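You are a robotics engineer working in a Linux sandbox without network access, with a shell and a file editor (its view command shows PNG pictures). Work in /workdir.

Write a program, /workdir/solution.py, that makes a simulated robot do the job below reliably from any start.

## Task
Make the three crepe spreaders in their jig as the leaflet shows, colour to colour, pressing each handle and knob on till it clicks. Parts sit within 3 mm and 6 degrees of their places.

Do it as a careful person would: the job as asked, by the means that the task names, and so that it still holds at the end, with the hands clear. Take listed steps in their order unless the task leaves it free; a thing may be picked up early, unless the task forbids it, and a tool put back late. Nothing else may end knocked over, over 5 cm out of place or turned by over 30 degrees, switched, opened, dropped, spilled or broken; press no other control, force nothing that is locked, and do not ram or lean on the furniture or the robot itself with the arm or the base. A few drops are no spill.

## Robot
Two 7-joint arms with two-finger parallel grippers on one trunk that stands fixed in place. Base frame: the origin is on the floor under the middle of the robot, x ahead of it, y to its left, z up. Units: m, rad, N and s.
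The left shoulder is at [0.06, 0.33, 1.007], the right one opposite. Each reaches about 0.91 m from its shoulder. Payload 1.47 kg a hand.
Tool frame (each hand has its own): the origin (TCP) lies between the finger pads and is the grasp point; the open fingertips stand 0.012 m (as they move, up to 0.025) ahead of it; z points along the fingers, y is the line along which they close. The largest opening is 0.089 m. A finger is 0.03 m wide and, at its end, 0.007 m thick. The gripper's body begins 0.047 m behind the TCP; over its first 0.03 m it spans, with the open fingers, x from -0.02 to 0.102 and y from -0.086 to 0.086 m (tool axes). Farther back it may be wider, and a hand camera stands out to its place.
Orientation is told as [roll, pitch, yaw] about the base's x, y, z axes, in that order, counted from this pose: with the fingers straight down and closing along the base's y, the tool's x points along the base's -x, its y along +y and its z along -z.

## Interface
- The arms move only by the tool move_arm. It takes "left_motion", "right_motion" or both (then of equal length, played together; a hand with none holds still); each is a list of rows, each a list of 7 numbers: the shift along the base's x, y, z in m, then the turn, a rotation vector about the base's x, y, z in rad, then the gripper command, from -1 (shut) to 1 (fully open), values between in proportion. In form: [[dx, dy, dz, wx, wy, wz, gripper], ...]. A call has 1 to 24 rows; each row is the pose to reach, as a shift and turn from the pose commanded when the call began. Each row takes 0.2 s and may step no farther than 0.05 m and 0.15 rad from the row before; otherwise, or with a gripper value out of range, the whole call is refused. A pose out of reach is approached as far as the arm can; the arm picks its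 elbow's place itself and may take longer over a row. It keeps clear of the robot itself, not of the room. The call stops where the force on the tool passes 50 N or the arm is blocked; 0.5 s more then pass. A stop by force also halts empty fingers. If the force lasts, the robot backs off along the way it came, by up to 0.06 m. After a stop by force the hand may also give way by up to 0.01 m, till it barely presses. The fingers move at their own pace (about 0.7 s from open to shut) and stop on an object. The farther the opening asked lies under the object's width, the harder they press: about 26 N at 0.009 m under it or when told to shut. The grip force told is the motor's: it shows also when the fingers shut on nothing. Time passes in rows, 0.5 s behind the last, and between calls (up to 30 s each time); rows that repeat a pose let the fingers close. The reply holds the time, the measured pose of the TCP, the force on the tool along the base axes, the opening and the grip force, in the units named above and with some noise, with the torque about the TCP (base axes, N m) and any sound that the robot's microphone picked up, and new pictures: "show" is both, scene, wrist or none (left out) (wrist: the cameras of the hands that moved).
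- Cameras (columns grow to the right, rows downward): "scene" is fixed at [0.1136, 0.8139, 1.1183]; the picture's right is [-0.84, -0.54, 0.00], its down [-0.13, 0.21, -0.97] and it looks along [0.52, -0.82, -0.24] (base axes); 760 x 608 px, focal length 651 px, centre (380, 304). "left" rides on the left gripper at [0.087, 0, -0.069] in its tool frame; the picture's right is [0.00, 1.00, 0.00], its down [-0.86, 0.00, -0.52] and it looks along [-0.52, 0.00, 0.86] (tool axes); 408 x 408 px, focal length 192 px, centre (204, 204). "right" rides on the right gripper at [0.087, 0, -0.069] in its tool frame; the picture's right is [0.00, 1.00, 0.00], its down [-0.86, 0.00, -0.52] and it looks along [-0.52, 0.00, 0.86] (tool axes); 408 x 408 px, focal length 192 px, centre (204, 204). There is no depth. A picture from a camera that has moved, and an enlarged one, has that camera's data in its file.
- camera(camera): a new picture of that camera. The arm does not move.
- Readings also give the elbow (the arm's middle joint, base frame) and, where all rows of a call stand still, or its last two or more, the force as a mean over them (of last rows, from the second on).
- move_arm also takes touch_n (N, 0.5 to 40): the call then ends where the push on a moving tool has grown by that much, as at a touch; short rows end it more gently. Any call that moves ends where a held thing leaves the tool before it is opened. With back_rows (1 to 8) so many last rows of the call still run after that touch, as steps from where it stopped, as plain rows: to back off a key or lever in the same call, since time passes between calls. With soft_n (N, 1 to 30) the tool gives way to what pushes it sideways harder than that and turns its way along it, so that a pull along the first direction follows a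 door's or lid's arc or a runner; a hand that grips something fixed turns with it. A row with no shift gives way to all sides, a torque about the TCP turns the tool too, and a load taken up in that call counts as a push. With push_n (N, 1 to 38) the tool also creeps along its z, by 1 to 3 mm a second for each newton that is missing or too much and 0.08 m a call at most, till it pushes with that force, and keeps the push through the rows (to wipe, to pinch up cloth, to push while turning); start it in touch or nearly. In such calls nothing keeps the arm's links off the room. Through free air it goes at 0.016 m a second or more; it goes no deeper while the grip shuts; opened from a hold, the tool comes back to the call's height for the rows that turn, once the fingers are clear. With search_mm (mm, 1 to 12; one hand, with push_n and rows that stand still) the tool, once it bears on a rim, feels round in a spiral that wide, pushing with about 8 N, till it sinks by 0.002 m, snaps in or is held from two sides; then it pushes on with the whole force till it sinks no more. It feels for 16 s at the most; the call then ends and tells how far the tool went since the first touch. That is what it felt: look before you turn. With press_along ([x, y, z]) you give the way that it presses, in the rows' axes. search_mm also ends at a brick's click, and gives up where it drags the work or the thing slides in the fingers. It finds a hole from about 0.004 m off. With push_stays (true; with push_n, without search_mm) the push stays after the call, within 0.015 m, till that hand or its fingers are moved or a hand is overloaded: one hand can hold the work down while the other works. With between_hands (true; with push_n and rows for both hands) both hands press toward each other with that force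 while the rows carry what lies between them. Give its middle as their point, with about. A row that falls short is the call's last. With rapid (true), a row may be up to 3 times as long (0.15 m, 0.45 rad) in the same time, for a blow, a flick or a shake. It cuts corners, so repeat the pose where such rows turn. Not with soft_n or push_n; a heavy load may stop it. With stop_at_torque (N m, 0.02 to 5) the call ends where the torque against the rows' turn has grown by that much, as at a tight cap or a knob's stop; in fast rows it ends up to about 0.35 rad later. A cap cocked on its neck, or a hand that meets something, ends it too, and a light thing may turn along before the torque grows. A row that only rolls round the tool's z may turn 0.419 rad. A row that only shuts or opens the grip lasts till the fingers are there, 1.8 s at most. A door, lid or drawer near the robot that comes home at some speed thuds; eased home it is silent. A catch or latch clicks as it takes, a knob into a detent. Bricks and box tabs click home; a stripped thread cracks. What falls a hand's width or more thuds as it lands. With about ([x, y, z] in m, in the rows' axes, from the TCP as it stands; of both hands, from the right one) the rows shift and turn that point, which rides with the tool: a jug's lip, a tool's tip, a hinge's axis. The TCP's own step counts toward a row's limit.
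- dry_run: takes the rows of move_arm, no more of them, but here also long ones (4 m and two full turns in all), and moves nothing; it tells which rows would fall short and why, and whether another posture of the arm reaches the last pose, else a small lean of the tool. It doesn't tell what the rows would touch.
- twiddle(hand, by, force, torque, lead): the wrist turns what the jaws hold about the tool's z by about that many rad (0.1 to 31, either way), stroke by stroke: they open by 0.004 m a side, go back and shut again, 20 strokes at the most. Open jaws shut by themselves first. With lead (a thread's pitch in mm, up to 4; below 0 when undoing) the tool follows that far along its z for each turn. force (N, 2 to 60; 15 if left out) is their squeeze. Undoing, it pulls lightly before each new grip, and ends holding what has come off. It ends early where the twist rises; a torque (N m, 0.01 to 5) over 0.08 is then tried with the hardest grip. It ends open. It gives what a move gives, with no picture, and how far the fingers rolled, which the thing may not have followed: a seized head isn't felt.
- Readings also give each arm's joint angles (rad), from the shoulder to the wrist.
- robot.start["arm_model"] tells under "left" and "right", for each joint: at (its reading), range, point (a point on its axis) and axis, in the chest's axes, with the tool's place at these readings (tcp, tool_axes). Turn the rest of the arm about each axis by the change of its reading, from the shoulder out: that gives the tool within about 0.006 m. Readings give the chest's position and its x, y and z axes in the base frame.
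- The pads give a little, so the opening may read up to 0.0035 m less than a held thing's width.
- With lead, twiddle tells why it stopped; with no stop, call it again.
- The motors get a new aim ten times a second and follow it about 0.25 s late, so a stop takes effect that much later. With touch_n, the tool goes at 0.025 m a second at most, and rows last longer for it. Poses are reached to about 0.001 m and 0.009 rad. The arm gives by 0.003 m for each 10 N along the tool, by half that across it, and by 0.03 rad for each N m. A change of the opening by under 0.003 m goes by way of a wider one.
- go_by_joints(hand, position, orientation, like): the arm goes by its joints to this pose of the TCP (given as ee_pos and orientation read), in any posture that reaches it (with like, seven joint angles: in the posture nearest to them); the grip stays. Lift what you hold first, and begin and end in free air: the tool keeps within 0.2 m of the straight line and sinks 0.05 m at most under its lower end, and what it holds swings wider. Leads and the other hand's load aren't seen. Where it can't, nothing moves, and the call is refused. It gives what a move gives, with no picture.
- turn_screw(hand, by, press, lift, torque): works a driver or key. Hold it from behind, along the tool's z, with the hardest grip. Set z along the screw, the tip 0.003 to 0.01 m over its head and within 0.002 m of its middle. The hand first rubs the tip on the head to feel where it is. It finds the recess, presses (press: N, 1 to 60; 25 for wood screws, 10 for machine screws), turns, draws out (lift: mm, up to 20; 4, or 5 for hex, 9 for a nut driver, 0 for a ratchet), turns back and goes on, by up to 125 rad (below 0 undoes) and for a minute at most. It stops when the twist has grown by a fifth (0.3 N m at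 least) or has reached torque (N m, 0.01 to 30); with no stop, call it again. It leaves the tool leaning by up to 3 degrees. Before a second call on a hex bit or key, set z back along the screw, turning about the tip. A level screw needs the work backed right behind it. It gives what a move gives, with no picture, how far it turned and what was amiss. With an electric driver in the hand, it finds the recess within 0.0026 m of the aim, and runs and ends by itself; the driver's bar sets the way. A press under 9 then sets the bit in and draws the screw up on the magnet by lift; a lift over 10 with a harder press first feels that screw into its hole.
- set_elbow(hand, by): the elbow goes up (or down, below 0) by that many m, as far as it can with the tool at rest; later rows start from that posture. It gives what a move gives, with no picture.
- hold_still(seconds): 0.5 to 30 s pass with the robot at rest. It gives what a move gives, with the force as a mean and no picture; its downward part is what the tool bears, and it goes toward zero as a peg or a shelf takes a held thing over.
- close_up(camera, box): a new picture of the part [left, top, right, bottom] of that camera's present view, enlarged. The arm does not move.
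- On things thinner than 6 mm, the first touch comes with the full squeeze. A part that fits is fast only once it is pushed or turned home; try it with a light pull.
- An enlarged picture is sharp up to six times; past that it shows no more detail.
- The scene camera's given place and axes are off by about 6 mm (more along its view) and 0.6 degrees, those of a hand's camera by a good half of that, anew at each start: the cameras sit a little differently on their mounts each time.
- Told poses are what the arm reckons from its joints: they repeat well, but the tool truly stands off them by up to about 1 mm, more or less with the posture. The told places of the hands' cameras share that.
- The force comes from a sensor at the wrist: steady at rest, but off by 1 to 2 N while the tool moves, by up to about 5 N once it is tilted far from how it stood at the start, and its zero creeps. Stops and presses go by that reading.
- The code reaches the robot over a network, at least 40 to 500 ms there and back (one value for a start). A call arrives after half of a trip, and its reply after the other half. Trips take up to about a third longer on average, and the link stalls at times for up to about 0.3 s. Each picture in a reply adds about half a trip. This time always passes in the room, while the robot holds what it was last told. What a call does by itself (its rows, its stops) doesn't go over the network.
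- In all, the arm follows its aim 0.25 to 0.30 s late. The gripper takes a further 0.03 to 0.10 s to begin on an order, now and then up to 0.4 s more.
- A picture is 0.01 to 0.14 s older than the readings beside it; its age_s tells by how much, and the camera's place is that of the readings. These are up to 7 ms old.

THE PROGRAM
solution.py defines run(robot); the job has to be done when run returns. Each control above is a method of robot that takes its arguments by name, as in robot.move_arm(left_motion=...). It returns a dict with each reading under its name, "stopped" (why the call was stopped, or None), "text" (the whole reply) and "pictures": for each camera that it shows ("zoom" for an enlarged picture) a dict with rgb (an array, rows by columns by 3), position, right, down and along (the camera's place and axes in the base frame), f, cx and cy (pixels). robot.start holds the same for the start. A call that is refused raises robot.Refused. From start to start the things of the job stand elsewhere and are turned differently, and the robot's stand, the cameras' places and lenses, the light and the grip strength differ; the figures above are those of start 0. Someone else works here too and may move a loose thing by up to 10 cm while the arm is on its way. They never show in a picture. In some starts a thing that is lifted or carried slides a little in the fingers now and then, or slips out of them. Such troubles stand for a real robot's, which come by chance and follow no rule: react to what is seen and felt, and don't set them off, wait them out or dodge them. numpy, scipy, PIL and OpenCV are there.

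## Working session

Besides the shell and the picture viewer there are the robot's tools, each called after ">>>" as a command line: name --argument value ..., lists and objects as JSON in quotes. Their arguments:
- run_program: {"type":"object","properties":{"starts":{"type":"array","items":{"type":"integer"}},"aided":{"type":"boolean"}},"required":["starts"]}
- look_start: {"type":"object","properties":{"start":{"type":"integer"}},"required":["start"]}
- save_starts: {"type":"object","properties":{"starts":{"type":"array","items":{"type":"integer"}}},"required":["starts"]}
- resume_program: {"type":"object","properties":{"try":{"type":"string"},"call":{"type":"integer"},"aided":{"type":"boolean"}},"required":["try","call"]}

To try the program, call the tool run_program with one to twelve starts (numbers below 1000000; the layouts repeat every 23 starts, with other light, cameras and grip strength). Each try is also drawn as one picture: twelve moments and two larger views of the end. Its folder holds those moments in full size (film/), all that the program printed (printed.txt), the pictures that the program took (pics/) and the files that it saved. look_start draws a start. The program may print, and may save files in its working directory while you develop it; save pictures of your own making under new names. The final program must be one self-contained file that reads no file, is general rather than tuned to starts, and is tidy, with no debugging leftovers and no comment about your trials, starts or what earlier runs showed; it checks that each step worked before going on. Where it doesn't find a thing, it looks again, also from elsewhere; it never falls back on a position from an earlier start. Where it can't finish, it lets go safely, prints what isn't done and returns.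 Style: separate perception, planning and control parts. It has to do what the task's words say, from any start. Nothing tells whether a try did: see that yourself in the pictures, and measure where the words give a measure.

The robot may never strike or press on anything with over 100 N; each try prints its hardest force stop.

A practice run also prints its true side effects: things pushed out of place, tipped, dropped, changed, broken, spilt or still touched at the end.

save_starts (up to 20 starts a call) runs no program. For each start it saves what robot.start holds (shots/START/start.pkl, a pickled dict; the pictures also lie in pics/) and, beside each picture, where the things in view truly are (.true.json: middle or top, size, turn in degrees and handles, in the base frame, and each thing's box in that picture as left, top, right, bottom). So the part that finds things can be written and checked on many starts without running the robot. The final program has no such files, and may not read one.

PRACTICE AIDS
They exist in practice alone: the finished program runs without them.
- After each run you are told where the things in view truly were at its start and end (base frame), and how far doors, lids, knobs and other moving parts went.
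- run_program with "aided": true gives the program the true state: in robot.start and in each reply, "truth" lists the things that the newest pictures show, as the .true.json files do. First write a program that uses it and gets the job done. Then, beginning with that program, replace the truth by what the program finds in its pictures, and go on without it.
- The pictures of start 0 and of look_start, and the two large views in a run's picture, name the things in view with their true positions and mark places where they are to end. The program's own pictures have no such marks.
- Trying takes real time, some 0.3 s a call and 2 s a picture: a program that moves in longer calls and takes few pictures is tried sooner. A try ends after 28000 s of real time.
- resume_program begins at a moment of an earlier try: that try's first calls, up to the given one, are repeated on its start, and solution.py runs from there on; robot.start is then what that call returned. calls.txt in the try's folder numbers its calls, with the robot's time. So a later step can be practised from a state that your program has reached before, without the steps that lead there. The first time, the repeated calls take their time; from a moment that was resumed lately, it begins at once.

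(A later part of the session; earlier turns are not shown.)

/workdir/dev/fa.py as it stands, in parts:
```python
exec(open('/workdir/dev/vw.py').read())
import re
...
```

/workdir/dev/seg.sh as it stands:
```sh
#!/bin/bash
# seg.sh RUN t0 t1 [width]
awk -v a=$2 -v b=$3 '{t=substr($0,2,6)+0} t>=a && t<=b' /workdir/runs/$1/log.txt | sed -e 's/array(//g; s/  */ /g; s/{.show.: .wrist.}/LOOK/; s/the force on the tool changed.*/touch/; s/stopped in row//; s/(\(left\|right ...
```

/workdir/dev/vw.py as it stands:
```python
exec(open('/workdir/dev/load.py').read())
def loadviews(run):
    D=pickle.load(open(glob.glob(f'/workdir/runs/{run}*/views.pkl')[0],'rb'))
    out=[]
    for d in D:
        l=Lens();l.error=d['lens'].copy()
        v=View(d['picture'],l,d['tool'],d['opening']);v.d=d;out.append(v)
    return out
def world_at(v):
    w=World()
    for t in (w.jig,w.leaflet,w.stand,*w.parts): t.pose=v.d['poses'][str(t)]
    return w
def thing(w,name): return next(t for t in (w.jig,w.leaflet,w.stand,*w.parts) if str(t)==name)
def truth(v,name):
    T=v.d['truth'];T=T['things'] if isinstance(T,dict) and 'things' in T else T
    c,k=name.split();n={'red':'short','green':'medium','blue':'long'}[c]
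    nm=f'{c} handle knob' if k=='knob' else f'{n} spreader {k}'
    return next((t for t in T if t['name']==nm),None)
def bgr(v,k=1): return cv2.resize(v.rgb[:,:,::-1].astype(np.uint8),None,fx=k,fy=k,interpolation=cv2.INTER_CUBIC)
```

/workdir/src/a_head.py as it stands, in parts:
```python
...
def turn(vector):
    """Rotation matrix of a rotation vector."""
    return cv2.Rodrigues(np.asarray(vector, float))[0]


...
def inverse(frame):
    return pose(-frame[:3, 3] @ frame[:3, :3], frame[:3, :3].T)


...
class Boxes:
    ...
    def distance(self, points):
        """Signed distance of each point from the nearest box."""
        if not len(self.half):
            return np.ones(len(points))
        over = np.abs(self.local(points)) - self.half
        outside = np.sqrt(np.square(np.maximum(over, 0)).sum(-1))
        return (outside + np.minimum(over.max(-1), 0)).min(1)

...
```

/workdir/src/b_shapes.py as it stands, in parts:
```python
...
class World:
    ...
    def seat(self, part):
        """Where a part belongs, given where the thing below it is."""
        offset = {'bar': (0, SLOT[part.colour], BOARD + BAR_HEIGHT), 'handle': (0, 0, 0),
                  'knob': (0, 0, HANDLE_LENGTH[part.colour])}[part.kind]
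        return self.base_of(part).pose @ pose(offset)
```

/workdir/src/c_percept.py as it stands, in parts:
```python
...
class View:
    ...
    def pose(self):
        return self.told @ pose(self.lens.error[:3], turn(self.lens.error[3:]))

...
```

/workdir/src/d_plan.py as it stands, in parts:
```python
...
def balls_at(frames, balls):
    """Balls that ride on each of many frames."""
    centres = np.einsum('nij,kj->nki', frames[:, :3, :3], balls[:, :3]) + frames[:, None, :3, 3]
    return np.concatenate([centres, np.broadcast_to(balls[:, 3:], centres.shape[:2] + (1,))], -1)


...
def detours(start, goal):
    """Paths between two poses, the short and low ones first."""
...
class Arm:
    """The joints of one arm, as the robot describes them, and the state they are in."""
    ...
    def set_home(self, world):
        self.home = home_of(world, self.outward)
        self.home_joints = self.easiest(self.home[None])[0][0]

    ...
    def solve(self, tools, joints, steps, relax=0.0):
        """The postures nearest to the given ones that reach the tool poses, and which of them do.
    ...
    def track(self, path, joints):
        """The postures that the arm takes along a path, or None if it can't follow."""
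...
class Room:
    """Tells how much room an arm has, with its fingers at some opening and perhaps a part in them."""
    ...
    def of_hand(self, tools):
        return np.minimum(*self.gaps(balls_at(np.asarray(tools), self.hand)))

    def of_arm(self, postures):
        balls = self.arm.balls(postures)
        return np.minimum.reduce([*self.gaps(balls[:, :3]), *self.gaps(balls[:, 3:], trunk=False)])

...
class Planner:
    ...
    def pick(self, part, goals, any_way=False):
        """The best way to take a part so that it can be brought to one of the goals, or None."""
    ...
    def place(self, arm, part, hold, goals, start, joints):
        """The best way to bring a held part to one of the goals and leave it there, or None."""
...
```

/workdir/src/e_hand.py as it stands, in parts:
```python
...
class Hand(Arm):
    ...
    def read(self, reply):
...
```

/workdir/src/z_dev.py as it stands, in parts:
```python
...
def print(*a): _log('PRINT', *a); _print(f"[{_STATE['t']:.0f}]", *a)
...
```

View /tmp/a.png

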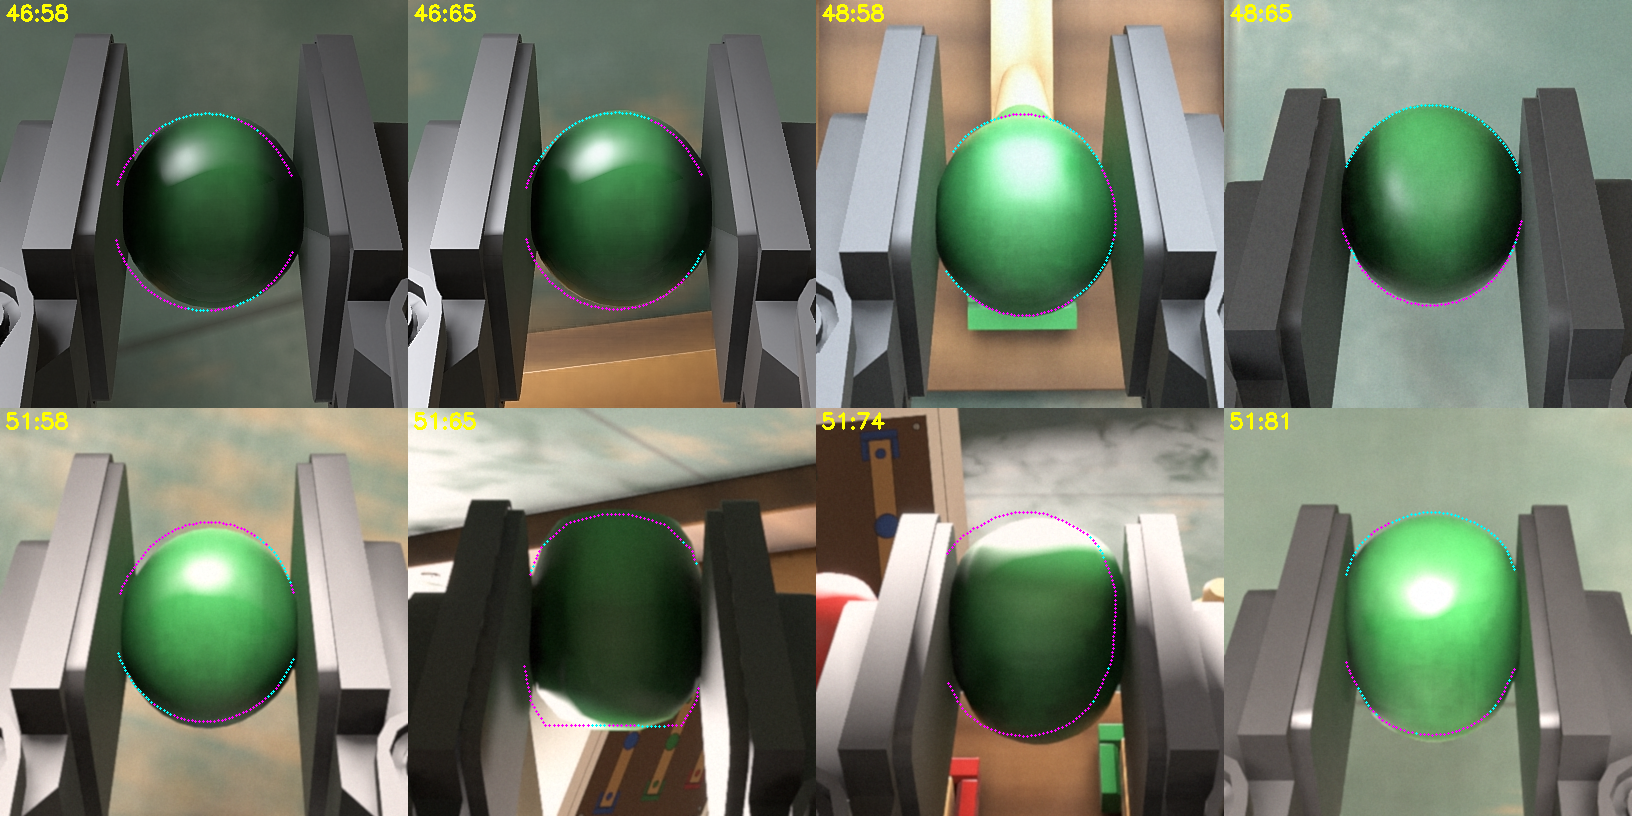

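```bash
cd /workdir && export OMP_NUM_THREADS=1 OPENBLAS_NUM_THREADS=1 && cat > /tmp/t1.py <<'E'
exec(open('/workdir/dev/vw.py').read())
ims=[]
for run,idx in (('014_start46',(67,69,72,77)),('014_start48',(60,62,67,69)),('014_start51',(67,69,76,78))):
  V=loadviews(run)
  for i in idx:
    v=V[i]
    im=bgr(v,408/v.rgb.shape[0]);cv2.putText(im,f'{run[-2:]}:{i} f={v.focal:.0f} {v.rgb.shape[0]}',(5,20),0,.7,(0,255,255),2);ims.append(im)
cv2.imwrite('/tmp/a.png',np.vstack([np.hstack(ims[k:k+4]) for k in (0,4,8)]))
E
python3 /tmp/t1.py
```

```text
(no output)
```

View /tmp/a.png

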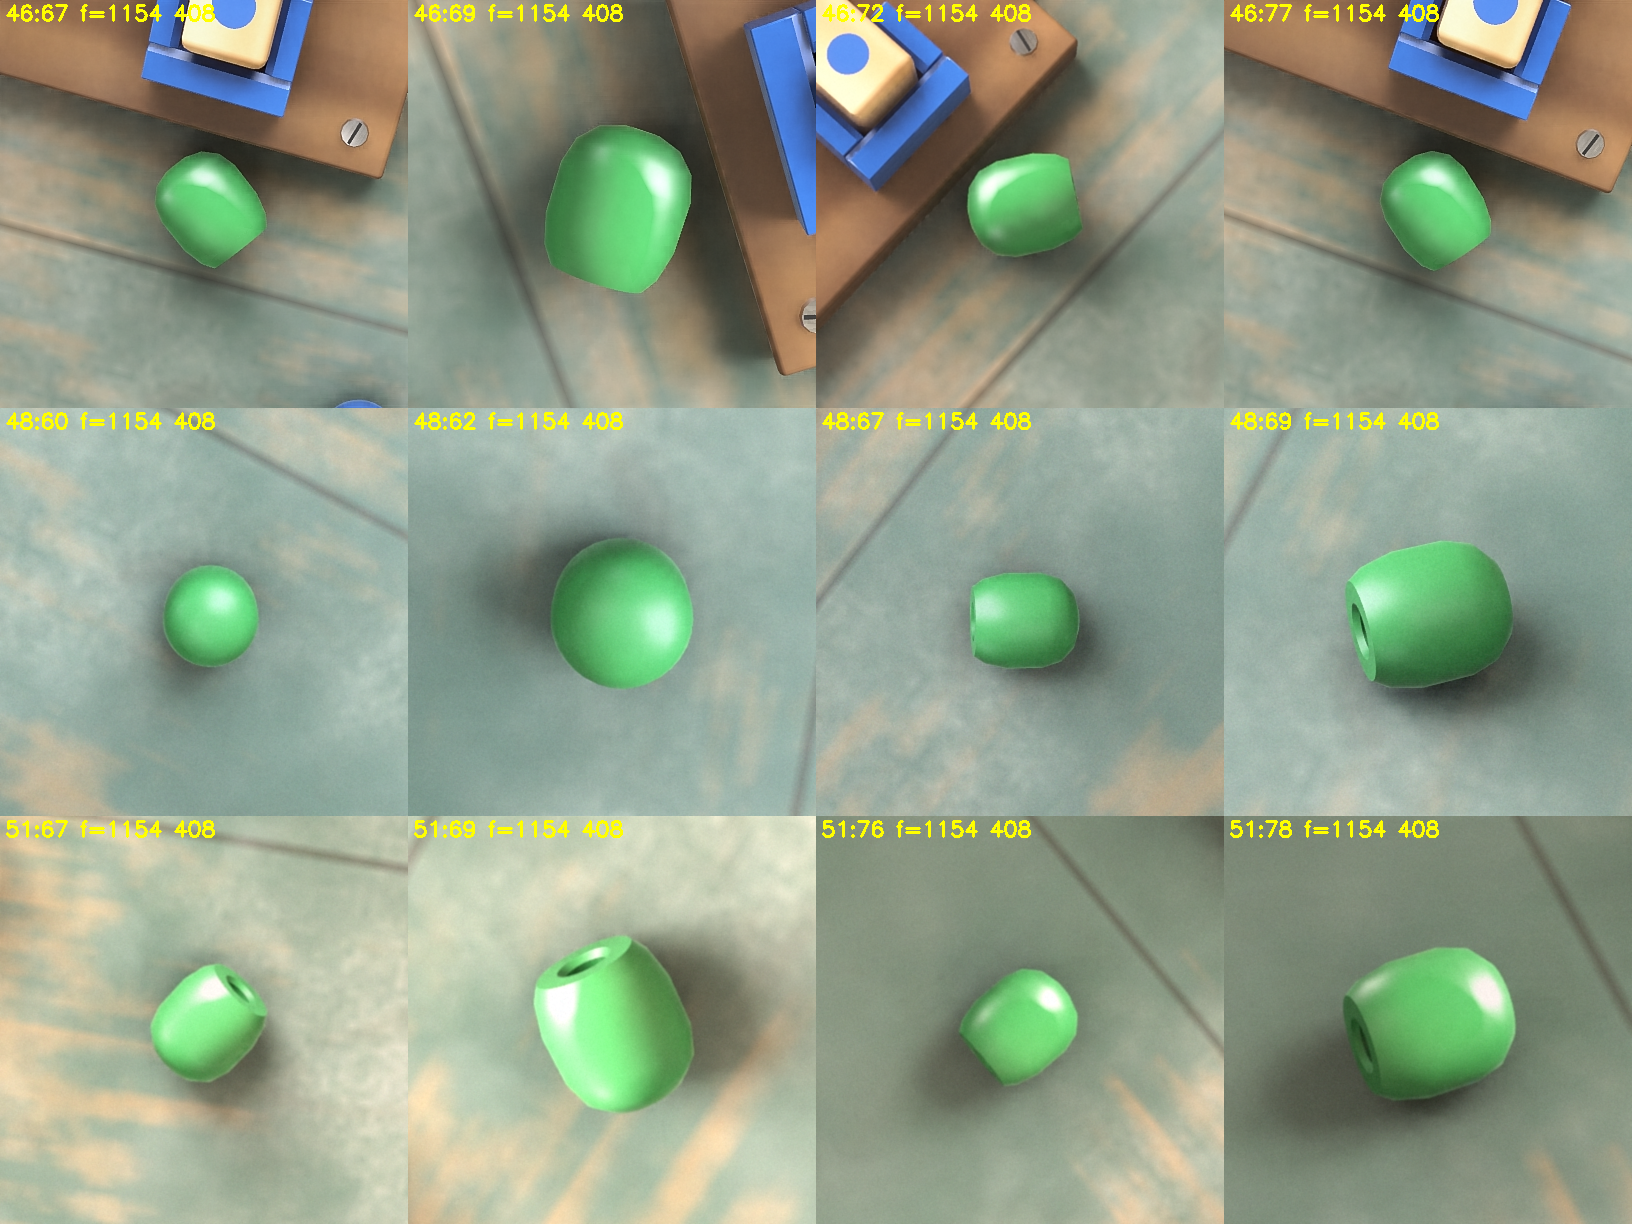

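```bash
cd /workdir && dev/seg.sh 014_start46 519.2 542 220; echo; dev/seg.sh 014_start46 559 579 220 | grep -E "PICK|touch"; dev/seg.sh 014_start46 593 611 220 | grep -E "PICK|touch"; echo; dev/seg.sh 014_start46 656 677 220;  echo; dev/seg.sh 014_start51 478 504 220
```

```text
[ 519.3] #261 r 1 [0. 0. 0.] LOOK p=[0.5011, -0.1885, 0.8885] w=0.0889 F=[0.3, -0.6, 0.1] 
[ 519.3] find_anyhow green knob v[68] p=[ 0.5108 -0.1617 0.7511] z=[-0.217 -0.156 0.964] yaw=4.9 sup=0.96 pnt=0.95 n=26 e=0.43 TRUE c=[0.508, -0.165, 0.753] tilt=97 err=[-0.3 1. 12. ] (0.3s)
[ 519.3] fit_turned_knob green knob v[69] p=[ 0.4986 -0.1772 0.7549] z=[ 0.591 0.797 -0.123] yaw=-98.4 sup=1.00 pnt=1.00 n=160 e=0.05 TRUE c=[0.508, -0.165, 0.753] tilt=97 err=[-0.8 -0.7 0.1] (0.8s)
[ 519.3] fit_turned_knob green knob v[67, 69] p=[ 0.4986 -0.1774 0.7536] z=[ 0.595 0.796 -0.112] yaw=-119.5 sup=1.00 pnt=1.00 n=273 e=0.12 TRUE c=[0.508, -0.165, 0.753] tilt=97 err=[-0.8 -0.9 -1. ] (1.2s)
[ 519.3] fit_sightings green knob ([ 0.5072, -0.1659, 0.752 ]), [ 0.595, 0.796, -0.112])) TRUE c=[0.508, -0.165, 0.753] tilt=97
[ 519.3] PICK green knob ('left', [ 0.96, -0.14]), [-0.0205, 0.0055, 0.0149]), 0.046, [ 0.93, 0.42, -0.16, 1.33, 0.17, 1.11, 1.68])) (0.6s)
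[ 524.6] #264 r 8 [ 0. 0. 171.5] p=[0.5008, -0.1883, 1.0602] w=0.0889 F=[0.4, -0.4, 0.0] 
[ 526.6] #265 r J p=[0.4701, -0.4204, 1.0794] w=0.0889 F=[0.3, -0.5, 0.0] q=[-0.16 -0.51 -0.05 2.33 -0.02 0.92 0. ] 
[ 530.2] #266 l J p=[0.5048, -0.1592, 1.0599] w=0.0414 F=[0.2, 0.3, 0.0] q=[ 0.88 0.42 -0.11 1.32 0.14 1.11 1.69] 
[ 533.8] #267 l 11 [ -0.6 -1. -222.6] p=[0.504, -0.1609, 0.8376] w=0.0456 F=[0.1, 0.4, 0.0] q=[ 0.9 0.6 -0.09 1.69 0.24 0.57 1.59] 
[ 534.7] #268 l 1 [0. 0. 0.] LOOK p=[0.504, -0.1609, 0.8377] w=0.0456 F=[0.1, 0.5, 0.1] 
[ 534.7] find_again green knob v[70] p=[ 0.5001 -0.1765 0.7536] z=[ 0.595 0.796 -0.111] yaw=-119.5 sup=1.00 pnt=0.99 n=37 e=0.25 TRUE c=[0.508, -0.165, 0.753] tilt=97 err=[ 0.8 0. -1. ] (0.0s)
[ 538.3] #269 l 14 [ 1.8 1.6 -65.4] {'touch_n': 6} p=[0.5053, -0.1601, 0.7807] w=0.0452 F=[-1.4, 0.5, 0.1] q=[ 0.88 0.71 -0.07 1.69 0.26 0.46 1.56] STOP  14 : touch
[ 541.4] #270 l 12 [-1.1 -0.1 56.6] {'touch_n': 6} p=[0.5038, -0.16, 0.8381] w=0.0456 F=[0.0, 0.3, -0.3] q=[ 0.91 0.6 -0.1 1.69 0.24 0.56 1.6 ] 
[ 541.4] PRINT green knob: the fingers met something
[ 541.4] FREE_HANDS
[ 541.4] FIT_PART green knob
[ 541.4] FIND green knob

[ 559.1] PICK green knob ('right', [ 0.95, -0.13]), [-0.0205, 0.0055, 0.0149]), 0.046, [ 0.41, -0. , 0.06, 1.79, -0.24, 1.39, -0.41])) (0.2s)
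[ 575.2] #289 r 14 [ -0.2 0.6 -65. ] {'touch_n': 6} p=[0.5062, -0.1614, 0.7834] w=0.046 F=[-0.5, -0.7, 1.3] q=[ 0.41 0.34 0.03 2.19 -0.41 0.67 -0.17] STOP  14 : touch
[ 578.0] #290 r 11 [ 0. 0.5 54.8] {'touch_n': 6} p=[0.5064, -0.1608, 0.8382] w=0.046 F=[0.2, -0.7, 0.1] q=[ 0.39 0.22 0.06 2.17 -0.34 0.8 -0.24] 
[ 593.5] PICK green knob ('right', [ 0.96, -0.31]), [-0.0202, 0.0054, 0.0181]), 0.046, [ 0.5 , 0.13, 0.04, 1.63, -0.34, 1.57, -0.35])) (0.2s)
[ 607.3] #308 r 14 [ -0.1 1.2 -65.1] {'touch_n': 6} p=[0.5072, -0.1575, 0.7835] w=0.046 F=[-0.3, -1.2, 0.8] q=[ 0.45 0.43 0.05 2.03 -0.47 0.91 -0.09] STOP  14 : touch
[ 610.1] #309 r 11 [-0.1 -0.2 54.5] {'touch_n': 6} p=[0.5075, -0.1575, 0.8382] w=0.046 F=[0.9, -1.0, 0.5] q=[ 0.44 0.33 0.07 2.01 -0.43 1.02 -0.14] 
[ 610.1] PICK blue knob ('left', [-1.29, 0.65]), [-0.0004, 0.0016, 0.0299]), 0.046, [ 0.23, 0.35, 0.78, 1.7 , -0.04, 0.57, -0.36])) (0.9s)

[ 659.0] #336 l 9 [ 0. 0. 193.1] p=[0.449, -0.1999, 1.0599] w=0.0889 F=[0.4, 1.1, 0.1] 
[ 661.0] #337 l J p=[0.4692, 0.4205, 1.0804] w=0.0889 F=[0.4, -0.6, -0.1] q=[-0.16 -0.51 -0.04 2.33 -0.03 0.92 0.01] 
[ 664.3] #338 r J p=[0.4689, -0.282, 1.0592] w=0.046 F=[0.8, -1.4, -0.6] q=[ 0.48 -0.14 0.14 2.19 2.17 -0.95 -1.45] 
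[ 667.5] #339 r 12 [ -0.4 -0.5 -225.6] p=[0.4681, -0.2832, 0.8337] w=0.046 F=[0.9, -1.2, -0.2] q=[ 0.5 0.35 0.19 2.64 1.35 -0.87 -0.23] 
[ 668.4] #340 r 1 [0. 0. 0.] LOOK p=[0.4681, -0.2832, 0.8339] w=0.046 F=[1.0, -1.3, -0.1] 
[ 668.4] find_again blue knob v[88] p=[ 0.4717 -0.2853 0.7393] z=[-0. -0. 1.] yaw=0.0 sup=1.00 pnt=0.99 n=29 e=0.20 TRUE c=[0.472, -0.284, 0.755] tilt=0 err=[-0.3 -1.3 -1.2] (0.0s)
[ 672.1] #341 r 14 [ -0.4 0.2 -65.3] {'touch_n': 6} p=[0.4682, -0.2829, 0.7687] w=0.046 F=[1.0, -1.1, -0.1] q=[ 0.49 0.6 0.16 2.62 1.14 -0.96 0.04] 
[ 673.3] #342 r 2 [0. 0. 0.] p=[0.4681, -0.2829, 0.7686] w=0.0251 F=[1.1, -1.0, -0.2] 
[ 674.9] #343 r 4 [ 0. 0. 40.] p=[0.4675, -0.2826, 0.8092] w=0.0251 F=[0.7, -1.3, -0.2] 
[ 675.8] #344 r 1 [0. 0. 0.] LOOK p=[0.4676, -0.2827, 0.8091] w=0.0251 F=[0.6, -1.3, -0.5] 
[ 675.8] fit_turned_knob blue knob v[90] p=[ 0.4698 -0.2868 0.8086] z=[ 0.102 0.095 -0.99 ] yaw=-140.0 sup=0.97 pnt=0.97 n=108 e=0.14 TRUE c=[0.472, -0.285, 0.795] tilt=0 err=[-0.7 -0.4 -0.7] (0.5s)
[ 675.8] find_held blue knob v[90] p=[ 0.4698 -0.2868 0.8086] z=[ 0.102 0.095 -0.99 ] yaw=-140.0 sup=0.97 pnt=0.97 n=108 e=0.14 TRUE c=[0.472, -0.285, 0.795] tilt=0 err=[-0.7 -0.4 -0.7] (0.5s)
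[ 675.8] INSERT
[ 675.8] BRING
[ 675.8] PRINT blue knob: it can't be fitted as it is held
[ 675.8] FREE_HANDS
[ 675.8] SET_DOWN

[ 478.3] #215 r 6 [ 0. 0. 65.] p=[0.634, 0.161, 0.9864] w=0.0464 F=[-0.1, -0.2, -1.7] 
[ 478.3] FIT_PART green knob
[ 478.3] PICK green knob ('right', [0.28, 0.65]), [-0.0016, -0.0004, 0.0299]), 0.046, [ 2.49, 0.49, -2.22, 2.31, 0.7 , 0.56, -0.43])) (6.9s)
[ 486.4] #217 r 4 [ 0. 0. 73.6] p=[0.6337, 0.1609, 1.0599] w=0.0464 F=[-0.3, -0.4, -1.7] 
[ 492.3] #218 r J p=[0.5451, -0.1594, 1.0605] w=0.0464 F=[0.0, -0.1, -1.7] q=[ 2.44 0.52 -2.18 2.3 0.76 0.58 -0.48] 
[ 495.5] #219 r 12 [ 0.1 -0.3 -225.5] p=[0.5456, -0.1599, 0.8348] w=0.0464 F=[0.0, -0.2, -1.7] q=[ 0.44 0.22 -0.01 2.56 0.33 -0.29 -0.2 ] 
[ 496.3] #220 r 1 [0. 0. 0.] LOOK p=[0.5455, -0.1599, 0.8349] w=0.0464 F=[-0.1, 0.0, -1.6] 
[ 496.3] find_again green knob v[56] p=[ 0.5464 -0.1598 0.74 ] z=[-0. 0. 1.] yaw=1.2 sup=1.00 pnt=0.99 n=30 e=0.42 TRUE c=[0.546, -0.16, 0.755] tilt=0 err=[ 0.4 0.2 -0.5] (0.1s)
[ 499.8] #221 r 14 [ -0.6 -0.4 -65.1] {'touch_n': 6} p=[0.5452, -0.1601, 0.7699] w=0.0464 F=[0.0, -0.2, -1.1] q=[ 0.37 0.46 0.01 2.53 0.12 -0.51 -0.03] 
[ 501.2] #222 r 2 [0. 0. 0.] p=[0.5452, -0.1602, 0.7698] w=0.0256 F=[-0.1, -0.3, -1.1] 
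[ 502.7] #223 r 4 [ 0. 0. 40.] p=[0.5443, -0.1601, 0.8092] w=0.0256 F=[0.4, -0.5, -1.7] 
[ 503.5] #224 r 1 [0. 0. 0.] LOOK p=[0.5446, -0.1599, 0.8091] w=0.0256 F=[0.5, -0.1, -1.9] 
[ 503.5] fit_turned_knob green knob v[58] p=[ 0.55 -0.1594 0.8026] z=[-0.466 -0.059 -0.883] yaw=0.1 sup=0.84 pnt=0.83 n=108 e=0.28 TRUE c=[0.546, -0.16, 0.794] tilt=0 err=[-2.7 -0.3 -4.2] (0.7s)
[ 503.5] find_held green knob v[58] p=[ 0.5451 -0.1601 0.7778] z=[-0.018 -0.004 1. ] yaw=1.2 sup=0.82 pnt=0.82 n=102 e=0.29 TRUE c=[0.546, -0.16, 0.794] tilt=0 err=[-1.2 -0.1 -1.7] (0.8s)
[ 503.5] INSERT
[ 503.5] BRING
[ 503.5] PRINT green knob: it can't be fitted as it is held
[ 503.5] FREE_HANDS
[ 503.5] SET_DOWN
```

```bash
cd /workdir && export OMP_NUM_THREADS=1 OPENBLAS_NUM_THREADS=1 && cat dev/pl1.py | head -30; cat > /tmp/t1.py <<'E'
exec(open('/workdir/dev/vw.py').read())
V=loadviews('014_start46');v=V[70];w=world_at(v);k=thing(w,'green knob')
arms=[Arm(_s,s) for s in ('left','right')]
for a in arms:a.set_home(w)
P=Planner(w,arms)
p=P.pick(k,[w.seat(k)]);T=k.pose@p.grip;print(T,p.opening,w.jig.pose)
r=Room(w,p.arm,p.opening,[k]);b=balls_at(T[None],r.hand)[0];d=r.things.distance(b[:,:3])-b[:,3];o=np.argsort(d)[:5];print(b[o],d[o])
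V=loadviews('014_start51');v=V[58];w=world_at(v);k=thing(w,'green knob')
for a in arms:a.set_home(w)
P=Planner(w,arms);a=arms[1]
hold=inverse(v.tool)@pose([0.5451,-0.1601,0.7778],turn(Y*-0.018))
q=a.solve(v.tool[None],np.array([[0.37,0.4,0.01,2.53,0.12,-0.45,-0.03]]),20)[0][0]
R0=Room.routes
def routes(self,start,joints,goal):
    first,last=self.of_hand([start,goal]);print('routes',goal[:3,3],round(first,4),round(last,4))
    for path in detours(start,goal):
        fs_,fg=(np.linalg.norm(path[:, :2, 3] - end[:2, 3], axis=1) for end in (start, goal))
        need=np.minimum(np.minimum(first+.2*fs_,last+.2*fg),self.berth)-.004
        g=self.of_hand(path)-need;k=g.argmin()
        po=self.arm.track(path,joints)
        print('   top',path[:,2,3].max().round(3),'minx',path[:,0,3].min().round(2),'gap',g.min().round(4),path[k,:3,3],'track',po is not None, po is not None and self.of_arm(po).min().round(3))
    yield from R0(self,start,joints,goal)
print(P.place(a,k,hold,[w.seat(k)],v.tool,q) is not None)
Room.routes=routes
import io,contextlib
f=io.StringIO()
with contextlib.redirect_stdout(f): P.place(a,k,hold,[w.seat(k)],v.tool,q)
print('\n'.join(f.getvalue().split('\n')[:45]))
E
python3 /tmp/t1.py
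```

```text
import sys
__name__='x'
exec(open('/workdir/dev/lay.py').read())
JY={0:-.074,1:-.074,2:-.025,3:.077,4:.026,5:.08,6:-.074,7:.026,8:.075,9:.026,10:.075,11:.026,12:.127,13:.08,14:.026,15:-.074,16:-.074,17:.125,18:.026,19:.026,20:-.074,21:.077,22:.026}
def ht(R):
    f=np.cross(Z,R[:3,1]);return np.round([heading_of(f),np.arctan2(R[:3,2]@unit(f),-R[2,2])],2)
for n in map(int,sys.argv[1:]):
    s=pickle.load(open(f'/workdir/shots/{n}/start.pkl','rb'));w=world_of(n)
    w.jig.pose=pose((.64,JY[n],TABLE));w.leaflet.pose=pose((.792,JY[n]+.366,TABLE))
    arms=[Arm(s,a) for a in('left','right')]
    for a in arms: a.set_home(w); a.tool,a.joints=a.home,a.home_joints
    P=Planner(w,arms)
    for part in w.parts:
        t=time.time();goal=w.seat(part)
        p=P.pick(part,[goal])
        if p is None: print(n,part,'NO PLAN',part.pose[:3,3],round(time.time()-t,1))
        else:
            tool=part.pose@p.grip;q=p.arm.easiest(tool[None])[0][0]
            pl=P.place(p.arm,part,inverse(p.grip),[goal],shifted(tool,Z*LIFT),q)
            print(n,part,p.arm.side,'pick',ht(tool),'tcp',p.grip[:3,3],'open',round(p.opening-part.width,3),'place',pl and ht(pl.goal@pl.spin@p.grip),'q',q.round(1),p.approach.joints.round(1),round(time.time()-t,1))
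        part.pose=goal
[[ 0.5983  0.7887  0.1416  0.5042]
 [ 0.7904 -0.552  -0.2657 -0.1602]
 [-0.1314  0.2709 -0.9536  0.7723]
 [ 0.      0.      0.      1.    ]] 0.046 [[ 1.     -0.0011  0.002   0.6396]
 [ 0.0011  1.      0.0006 -0.0762]
 [-0.002  -0.0006  1.      0.7399]
 [ 0.      0.      0.      1.    ]]
[[ 0.5347 -0.1709  0.7597  0.0045]
 [ 0.5338 -0.1691  0.7659  0.0045]
 [ 0.5325 -0.177   0.77    0.006 ]
 [ 0.5313 -0.1754  0.7605  0.0045]
 [ 0.5278 -0.18    0.7612  0.0045]] [0.0013 0.0022 0.0028 0.0038 0.0045]
False
routes [0.6005 0.1144 0.9706] 0.0378 0.0345
   top 0.971 minx 0.55 gap -0.017 [0.5876 0.0511 0.9333] track True 0.142
   top 0.971 minx 0.55 gap -0.0488 [0.5911 0.0687 0.8091] track True 0.136
   top 0.971 minx 0.53 gap -0.0225 [ 0.53   -0.0103  0.8091] track True 0.121
   top 0.971 minx 0.54 gap -0.005 [0.5818 0.023  0.9706] track False False
   top 0.971 minx 0.44 gap -0.0285 [ 0.4818 -0.1599  0.8091] track False False
   top 0.971 minx 0.53 gap 0.004 [0.6005 0.1144 0.9706] track False False
   top 1.001 minx 0.54 gap 0.004 [0.6005 0.1144 0.9706] track False False
   top 1.001 minx 0.53 gap 0.004 [0.6005 0.1144 0.9706] track False False
   top 0.971 minx 0.44 gap 0.004 [0.6005 0.1144 0.9706] track False False
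   top 1.051 minx 0.54 gap 0.004 [0.6005 0.1144 0.9706] track False False
   top 1.051 minx 0.53 gap 0.004 [0.6005 0.1144 0.9706] track False False
   top 1.001 minx 0.44 gap 0.004 [0.6005 0.1144 0.9706] track False False
   top 1.121 minx 0.54 gap 0.004 [0.6005 0.1144 0.9706] track False False
   top 1.051 minx 0.44 gap 0.004 [0.6005 0.1144 0.9706] track False False
   top 1.121 minx 0.53 gap 0.004 [0.6005 0.1144 0.9706] track False False
   top 1.121 minx 0.44 gap 0.004 [0.6005 0.1144 0.9706] track False False
routes [0.6015 0.0344 0.9706] 0.0378 0.026
   top 0.971 minx 0.55 gap -0.0125 [ 0.5911 -0.0009  0.9412] track True 0.143
   top 0.971 minx 0.55 gap -0.0389 [ 0.5888 -0.0088  0.8091] track True 0.135
   top 0.971 minx 0.53 gap -0.0224 [ 0.53   -0.0141  0.8091] track True 0.121
   top 0.971 minx 0.54 gap -0.0047 [0.5951 0.0128 0.9706] track False False
   top 0.971 minx 0.53 gap 0.004 [0.6015 0.0344 0.9706] track False False
   top 1.001 minx 0.54 gap 0.004 [0.6015 0.0344 0.9706] track False False
   top 0.971 minx 0.44 gap -0.0285 [ 0.4818 -0.1599  0.8091] track True 0.031
   top 1.001 minx 0.53 gap 0.004 [0.6015 0.0344 0.9706] track False False
   top 1.051 minx 0.54 gap 0.004 [0.6015 0.0344 0.9706] track False False
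   top 0.971 minx 0.44 gap 0.004 [0.6015 0.0344 0.9706] track False False
   top 1.051 minx 0.53 gap 0.004 [0.6015 0.0344 0.9706] track False False
   top 1.001 minx 0.44 gap 0.004 [0.6015 0.0344 0.9706] track False False
   top 1.121 minx 0.54 gap 0.004 [0.6015 0.0344 0.9706] track False False
   top 1.051 minx 0.44 gap 0.004 [0.6015 0.0344 0.9706] track False False
   top 1.121 minx 0.53 gap 0.004 [0.6015 0.0344 0.9706] track False False
   top 1.121 minx 0.44 gap 0.004 [0.6015 0.0344 0.9706] track False False
routes [0.591  0.0743 0.9706] 0.0378 0.0396
   top 0.971 minx 0.55 gap -0.0095 [0.5794 0.0158 0.9302] track True 0.141
   top 0.971 minx 0.55 gap -0.0466 [0.591  0.0743 0.8091] track True 0.142
   top 0.971 minx 0.53 gap -0.0226 [0.53   0.004  0.8091] track True 0.121
   top 0.971 minx 0.54 gap -0.0033 [0.5817 0.0275 0.9706] track False False
   top 0.971 minx 0.44 gap -0.0285 [ 0.4818 -0.1599  0.8091] track False False
   top 0.971 minx 0.53 gap 0.004 [0.591  0.0743 0.9706] track False False
   top 1.001 minx 0.54 gap 0.004 [0.591  0.0743 0.9706] track False False
   top 1.001 minx 0.53 gap 0.004 [0.591  0.0743 0.9706] track False False
   top 1.051 minx 0.54 gap 0.004 [0.591  0.0743 0.9706] track False False
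   top 0.971 minx 0.44 gap 0.004 [0.591  0.0743 0.9706] track False False
```

```bash
cd /workdir && dev/seg.sh 014_start53 176 330 210 | grep -v -E "^\[.{6}\] #[0-9]+ [lr] (J|[0-9]+ \[ ?-?[0-9]\.[0-9]? -?[0-9]\.[0-9]? -?[0-9]{2,3})" | cut -c1-210
```

```text
[ 180.7] #79 r 2 [0. 0. 0.] p=[0.5769, 0.2236, 0.7716] w=0.0221 F=[0.0, 0.1, -0.1] 
[ 183.2] #81 r 1 [0. 0. 0.] LOOK p=[0.5774, 0.2236, 0.8114] w=0.0221 F=[0.0, 0.1, -0.2] 
[ 183.2] find_held red bar v[18] p=[0.5777 0.2255 0.7985] z=[-0.002 0.007 1. ] yaw=-90.2 sup=0.99 pnt=0.99 n=152 e=0.26 TRUE c=[0.577, 0.225, 0.79] tilt=0 err=[ 0.8 0.4 -1.5] (2.4s)
[ 183.2] INSERT
[ 183.2] BRING
[ 189.4] #83 r 23 [ 60.5 -112.6 15.5] p=[0.6358, 0.1143, 0.858] w=0.0 F=[-0.4, 0.5, -0.2] q=[ 1.08 0.81 -0.49 1.44 0.01 0.56 0.76] STOP  21 : the held thing left the tool; the commanded pose is now the measured
[ 189.4] PRINT red bar: it slipped out
[ 189.4] FREE_HANDS
[ 189.4] RELEASE
[ 191.0] #84 r 2 [0. 0. 0.] p=[0.6358, 0.1142, 0.8577] w=0.0419 F=[-0.2, 0.3, 0.1] 
[ 193.0] FIT_PART red bar
[ 193.0] FIND red bar
[ 202.1] #90 r 1 [0. 0. 0.] LOOK p=[0.4962, 0.005, 0.8848] w=0.0888 F=[0.0, 0.4, 0.1] 
[ 202.1] find_anyhow red bar v[19] p=[0.6405 0.1676 0.7613] z=[-0.215 0.054 0.975] yaw=66.0 sup=0.99 pnt=0.99 n=104 e=0.30 TRUE c=[0.632, 0.159, 0.762] tilt=0 err=[ 10.6 8. -10.5] (3.6s)
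[ 213.2] #95 r 1 [0. 0. 0.] LOOK p=[0.6005, 0.1308, 0.8746] w=0.0888 F=[-0.1, 0.2, 0.1] 
[ 213.2] find_anyhow red bar v[20] p=[0.6319 0.1604 0.7701] z=[-0.014 0.014 1. ] yaw=65.5 sup=0.99 pnt=0.99 n=158 e=0.20 TRUE c=[0.632, 0.159, 0.762] tilt=0 err=[ 0. 1.3 -1.9] (3.1s)
[ 213.2] fit_sightings red bar ([0.6325, 0.16 , 0.762 ]), [-0.036, 0.028, 0.999])) TRUE c=[0.632, 0.159, 0.762] tilt=0
[ 213.2] PICK red bar ('right', [1.14, 0.49]), [-0.0029, 0. , 0.0112]), 0.042, [ 0.49, 0.7 , 0.31, 0.98, -0.03, 1.02, -0.46])) (1.1s)
[ 223.6] #100 r 1 [0. 0. 0.] LOOK p=[0.6304, 0.1581, 0.8479] w=0.0422 F=[-0.2, 0.4, -0.1] 
[ 223.6] find_again red bar v[21] p=[0.6321 0.1601 0.7717] z=[-0.036 0.027 0.999] yaw=65.4 sup=0.99 pnt=0.99 n=166 e=0.23 TRUE c=[0.632, 0.159, 0.762] tilt=0 err=[ 0.5 0.8 -0.3] (0.0s)
[ 228.4] #102 r 2 [0. 0. 0.] p=[0.6302, 0.1572, 0.7826] w=0.0224 F=[-0.4, 0.4, 0.4] 
[ 231.0] #104 r 1 [0. 0. 0.] LOOK p=[0.6305, 0.1576, 0.8223] w=0.0221 F=[-0.1, 0.4, -0.6] 
[ 231.0] find_held red bar v[22] p=[0.6325 0.1602 0.8102] z=[-0.033 0.036 0.999] yaw=65.8 sup=0.98 pnt=0.99 n=153 e=0.19 TRUE c=[0.632, 0.159, 0.802] tilt=1 err=[ 0.9 0.8 -1.8] (0.5s)
[ 231.0] INSERT
[ 231.0] BRING
[ 235.7] #106 r 15 [ 5.9 -46.7 3.9] p=[0.6366, 0.1103, 0.8268] w=0.0 F=[0.2, 0.3, -0.2] q=[ 1.09 0.87 -0.5 1.44 0.01 0.52 0.82] 
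[ 235.7] PRINT red bar: it slipped out
[ 235.7] FREE_HANDS
[ 235.7] RELEASE
[ 237.2] #107 r 2 [0. 0. 0.] p=[0.6366, 0.1103, 0.8269] w=0.0422 F=[0.1, 0.4, -0.1] 
[ 239.2] FIT_PART red bar
[ 239.2] FIND red bar
[ 248.7] #113 r 1 [0. 0. 0.] LOOK p=[0.4965, 0.0023, 0.8842] w=0.0888 F=[0.0, 0.5, 0.2] 
[ 248.7] find_anyhow red bar v[23] None TRUE c=[0.643, 0.058, 0.762] tilt=180 (1.2s)
[ 248.7] find_bare_bar red bar v[23] None TRUE c=[0.643, 0.058, 0.762] tilt=180 (0.9s)
[ 259.6] #118 r 1 [0. 0. 0.] LOOK p=[0.5951, 0.0755, 0.9785] w=0.0888 F=[-0.2, 0.5, -0.1] 
[ 259.6] find_anyhow red bar v[24] None TRUE c=[0.643, 0.058, 0.762] tilt=180 (1.2s)
[ 259.6] find_bare_bar red bar v[24] None TRUE c=[0.643, 0.058, 0.762] tilt=180 (1.0s)
[ 269.2] #122 r 7 [ 68.3 -0.4 -102.9] p=[0.668, 0.0093, 0.9571] w=0.0888 F=[-0.3, 0.0, 0.0] 
[ 270.1] #123 r 1 [0. 0. 0.] LOOK p=[0.668, 0.0092, 0.9576] w=0.0888 F=[-0.2, 0.3, -0.1] 
[ 270.1] find_anyhow red bar v[25] p=[0.6357 0.0877 0.7967] z=[0.01 0.995 0.101] yaw=-1.2 sup=0.71 pnt=0.56 n=46 e=0.40 TRUE c=[0.643, 0.058, 0.762] tilt=180 err=[-7.4 19.8 33.7] (0.8s)
[ 273.5] #125 r 6 [-68. 0. 102.4] p=[0.6001, 0.0091, 1.0595] w=0.0888 F=[-0.2, 0.3, -0.3] 
[ 280.4] #127 r 9 [ 89.8 0.3 -141.8] p=[0.5899, 0.1082, 0.9183] w=0.0888 F=[-0.2, 0.6, -0.2] 
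[ 281.4] #128 r 1 [0. 0. 0.] LOOK p=[0.5895, 0.1083, 0.9189] w=0.0888 F=[-0.1, 0.4, -0.2] 
[ 281.4] find_anyhow red bar v[26] None TRUE c=[0.643, 0.058, 0.762] tilt=180 (1.2s)
[ 281.4] find_bare_bar red bar v[26] None TRUE c=[0.643, 0.058, 0.762] tilt=180 (0.9s)
[ 287.2] #130 r 8 [-89.5 0. 141.1] p=[0.4998, 0.109, 1.0602] w=0.0888 F=[0.0, 0.3, 0.0] 
[ 293.7] #133 r 1 [0. 0. 0.] LOOK p=[0.5164, 0.113, 0.847] w=0.0888 F=[0.2, 0.8, 0.2] 
[ 293.7] find_anyhow red bar v[27] None TRUE c=[0.643, 0.058, 0.762] tilt=180 (2.3s)
[ 293.7] find_bare_bar red bar v[27] None TRUE c=[0.643, 0.058, 0.762] tilt=180 (1.0s)
[ 309.9] #139 l 1 [0. 0. 0.] LOOK p=[0.643, 0.1005, 0.9284] w=0.0888 F=[0.1, -0.1, 0.0] 
[ 309.9] find_anyhow red bar v[28] None TRUE c=[0.643, 0.058, 0.762] tilt=180 (1.4s)
[ 309.9] find_bare_bar red bar v[28] None TRUE c=[0.643, 0.058, 0.762] tilt=180 (0.8s)
[ 319.8] #144 l 1 [0. 0. 0.] LOOK p=[0.6117, 0.2709, 0.9576] w=0.0888 F=[0.3, -0.1, 0.0] 
[ 319.8] find_anyhow red bar v[29] None TRUE c=[0.643, 0.058, 0.762] tilt=180 (1.5s)
[ 319.8] find_bare_bar red bar v[29] None TRUE c=[0.643, 0.058, 0.762] tilt=180 (0.9s)
```

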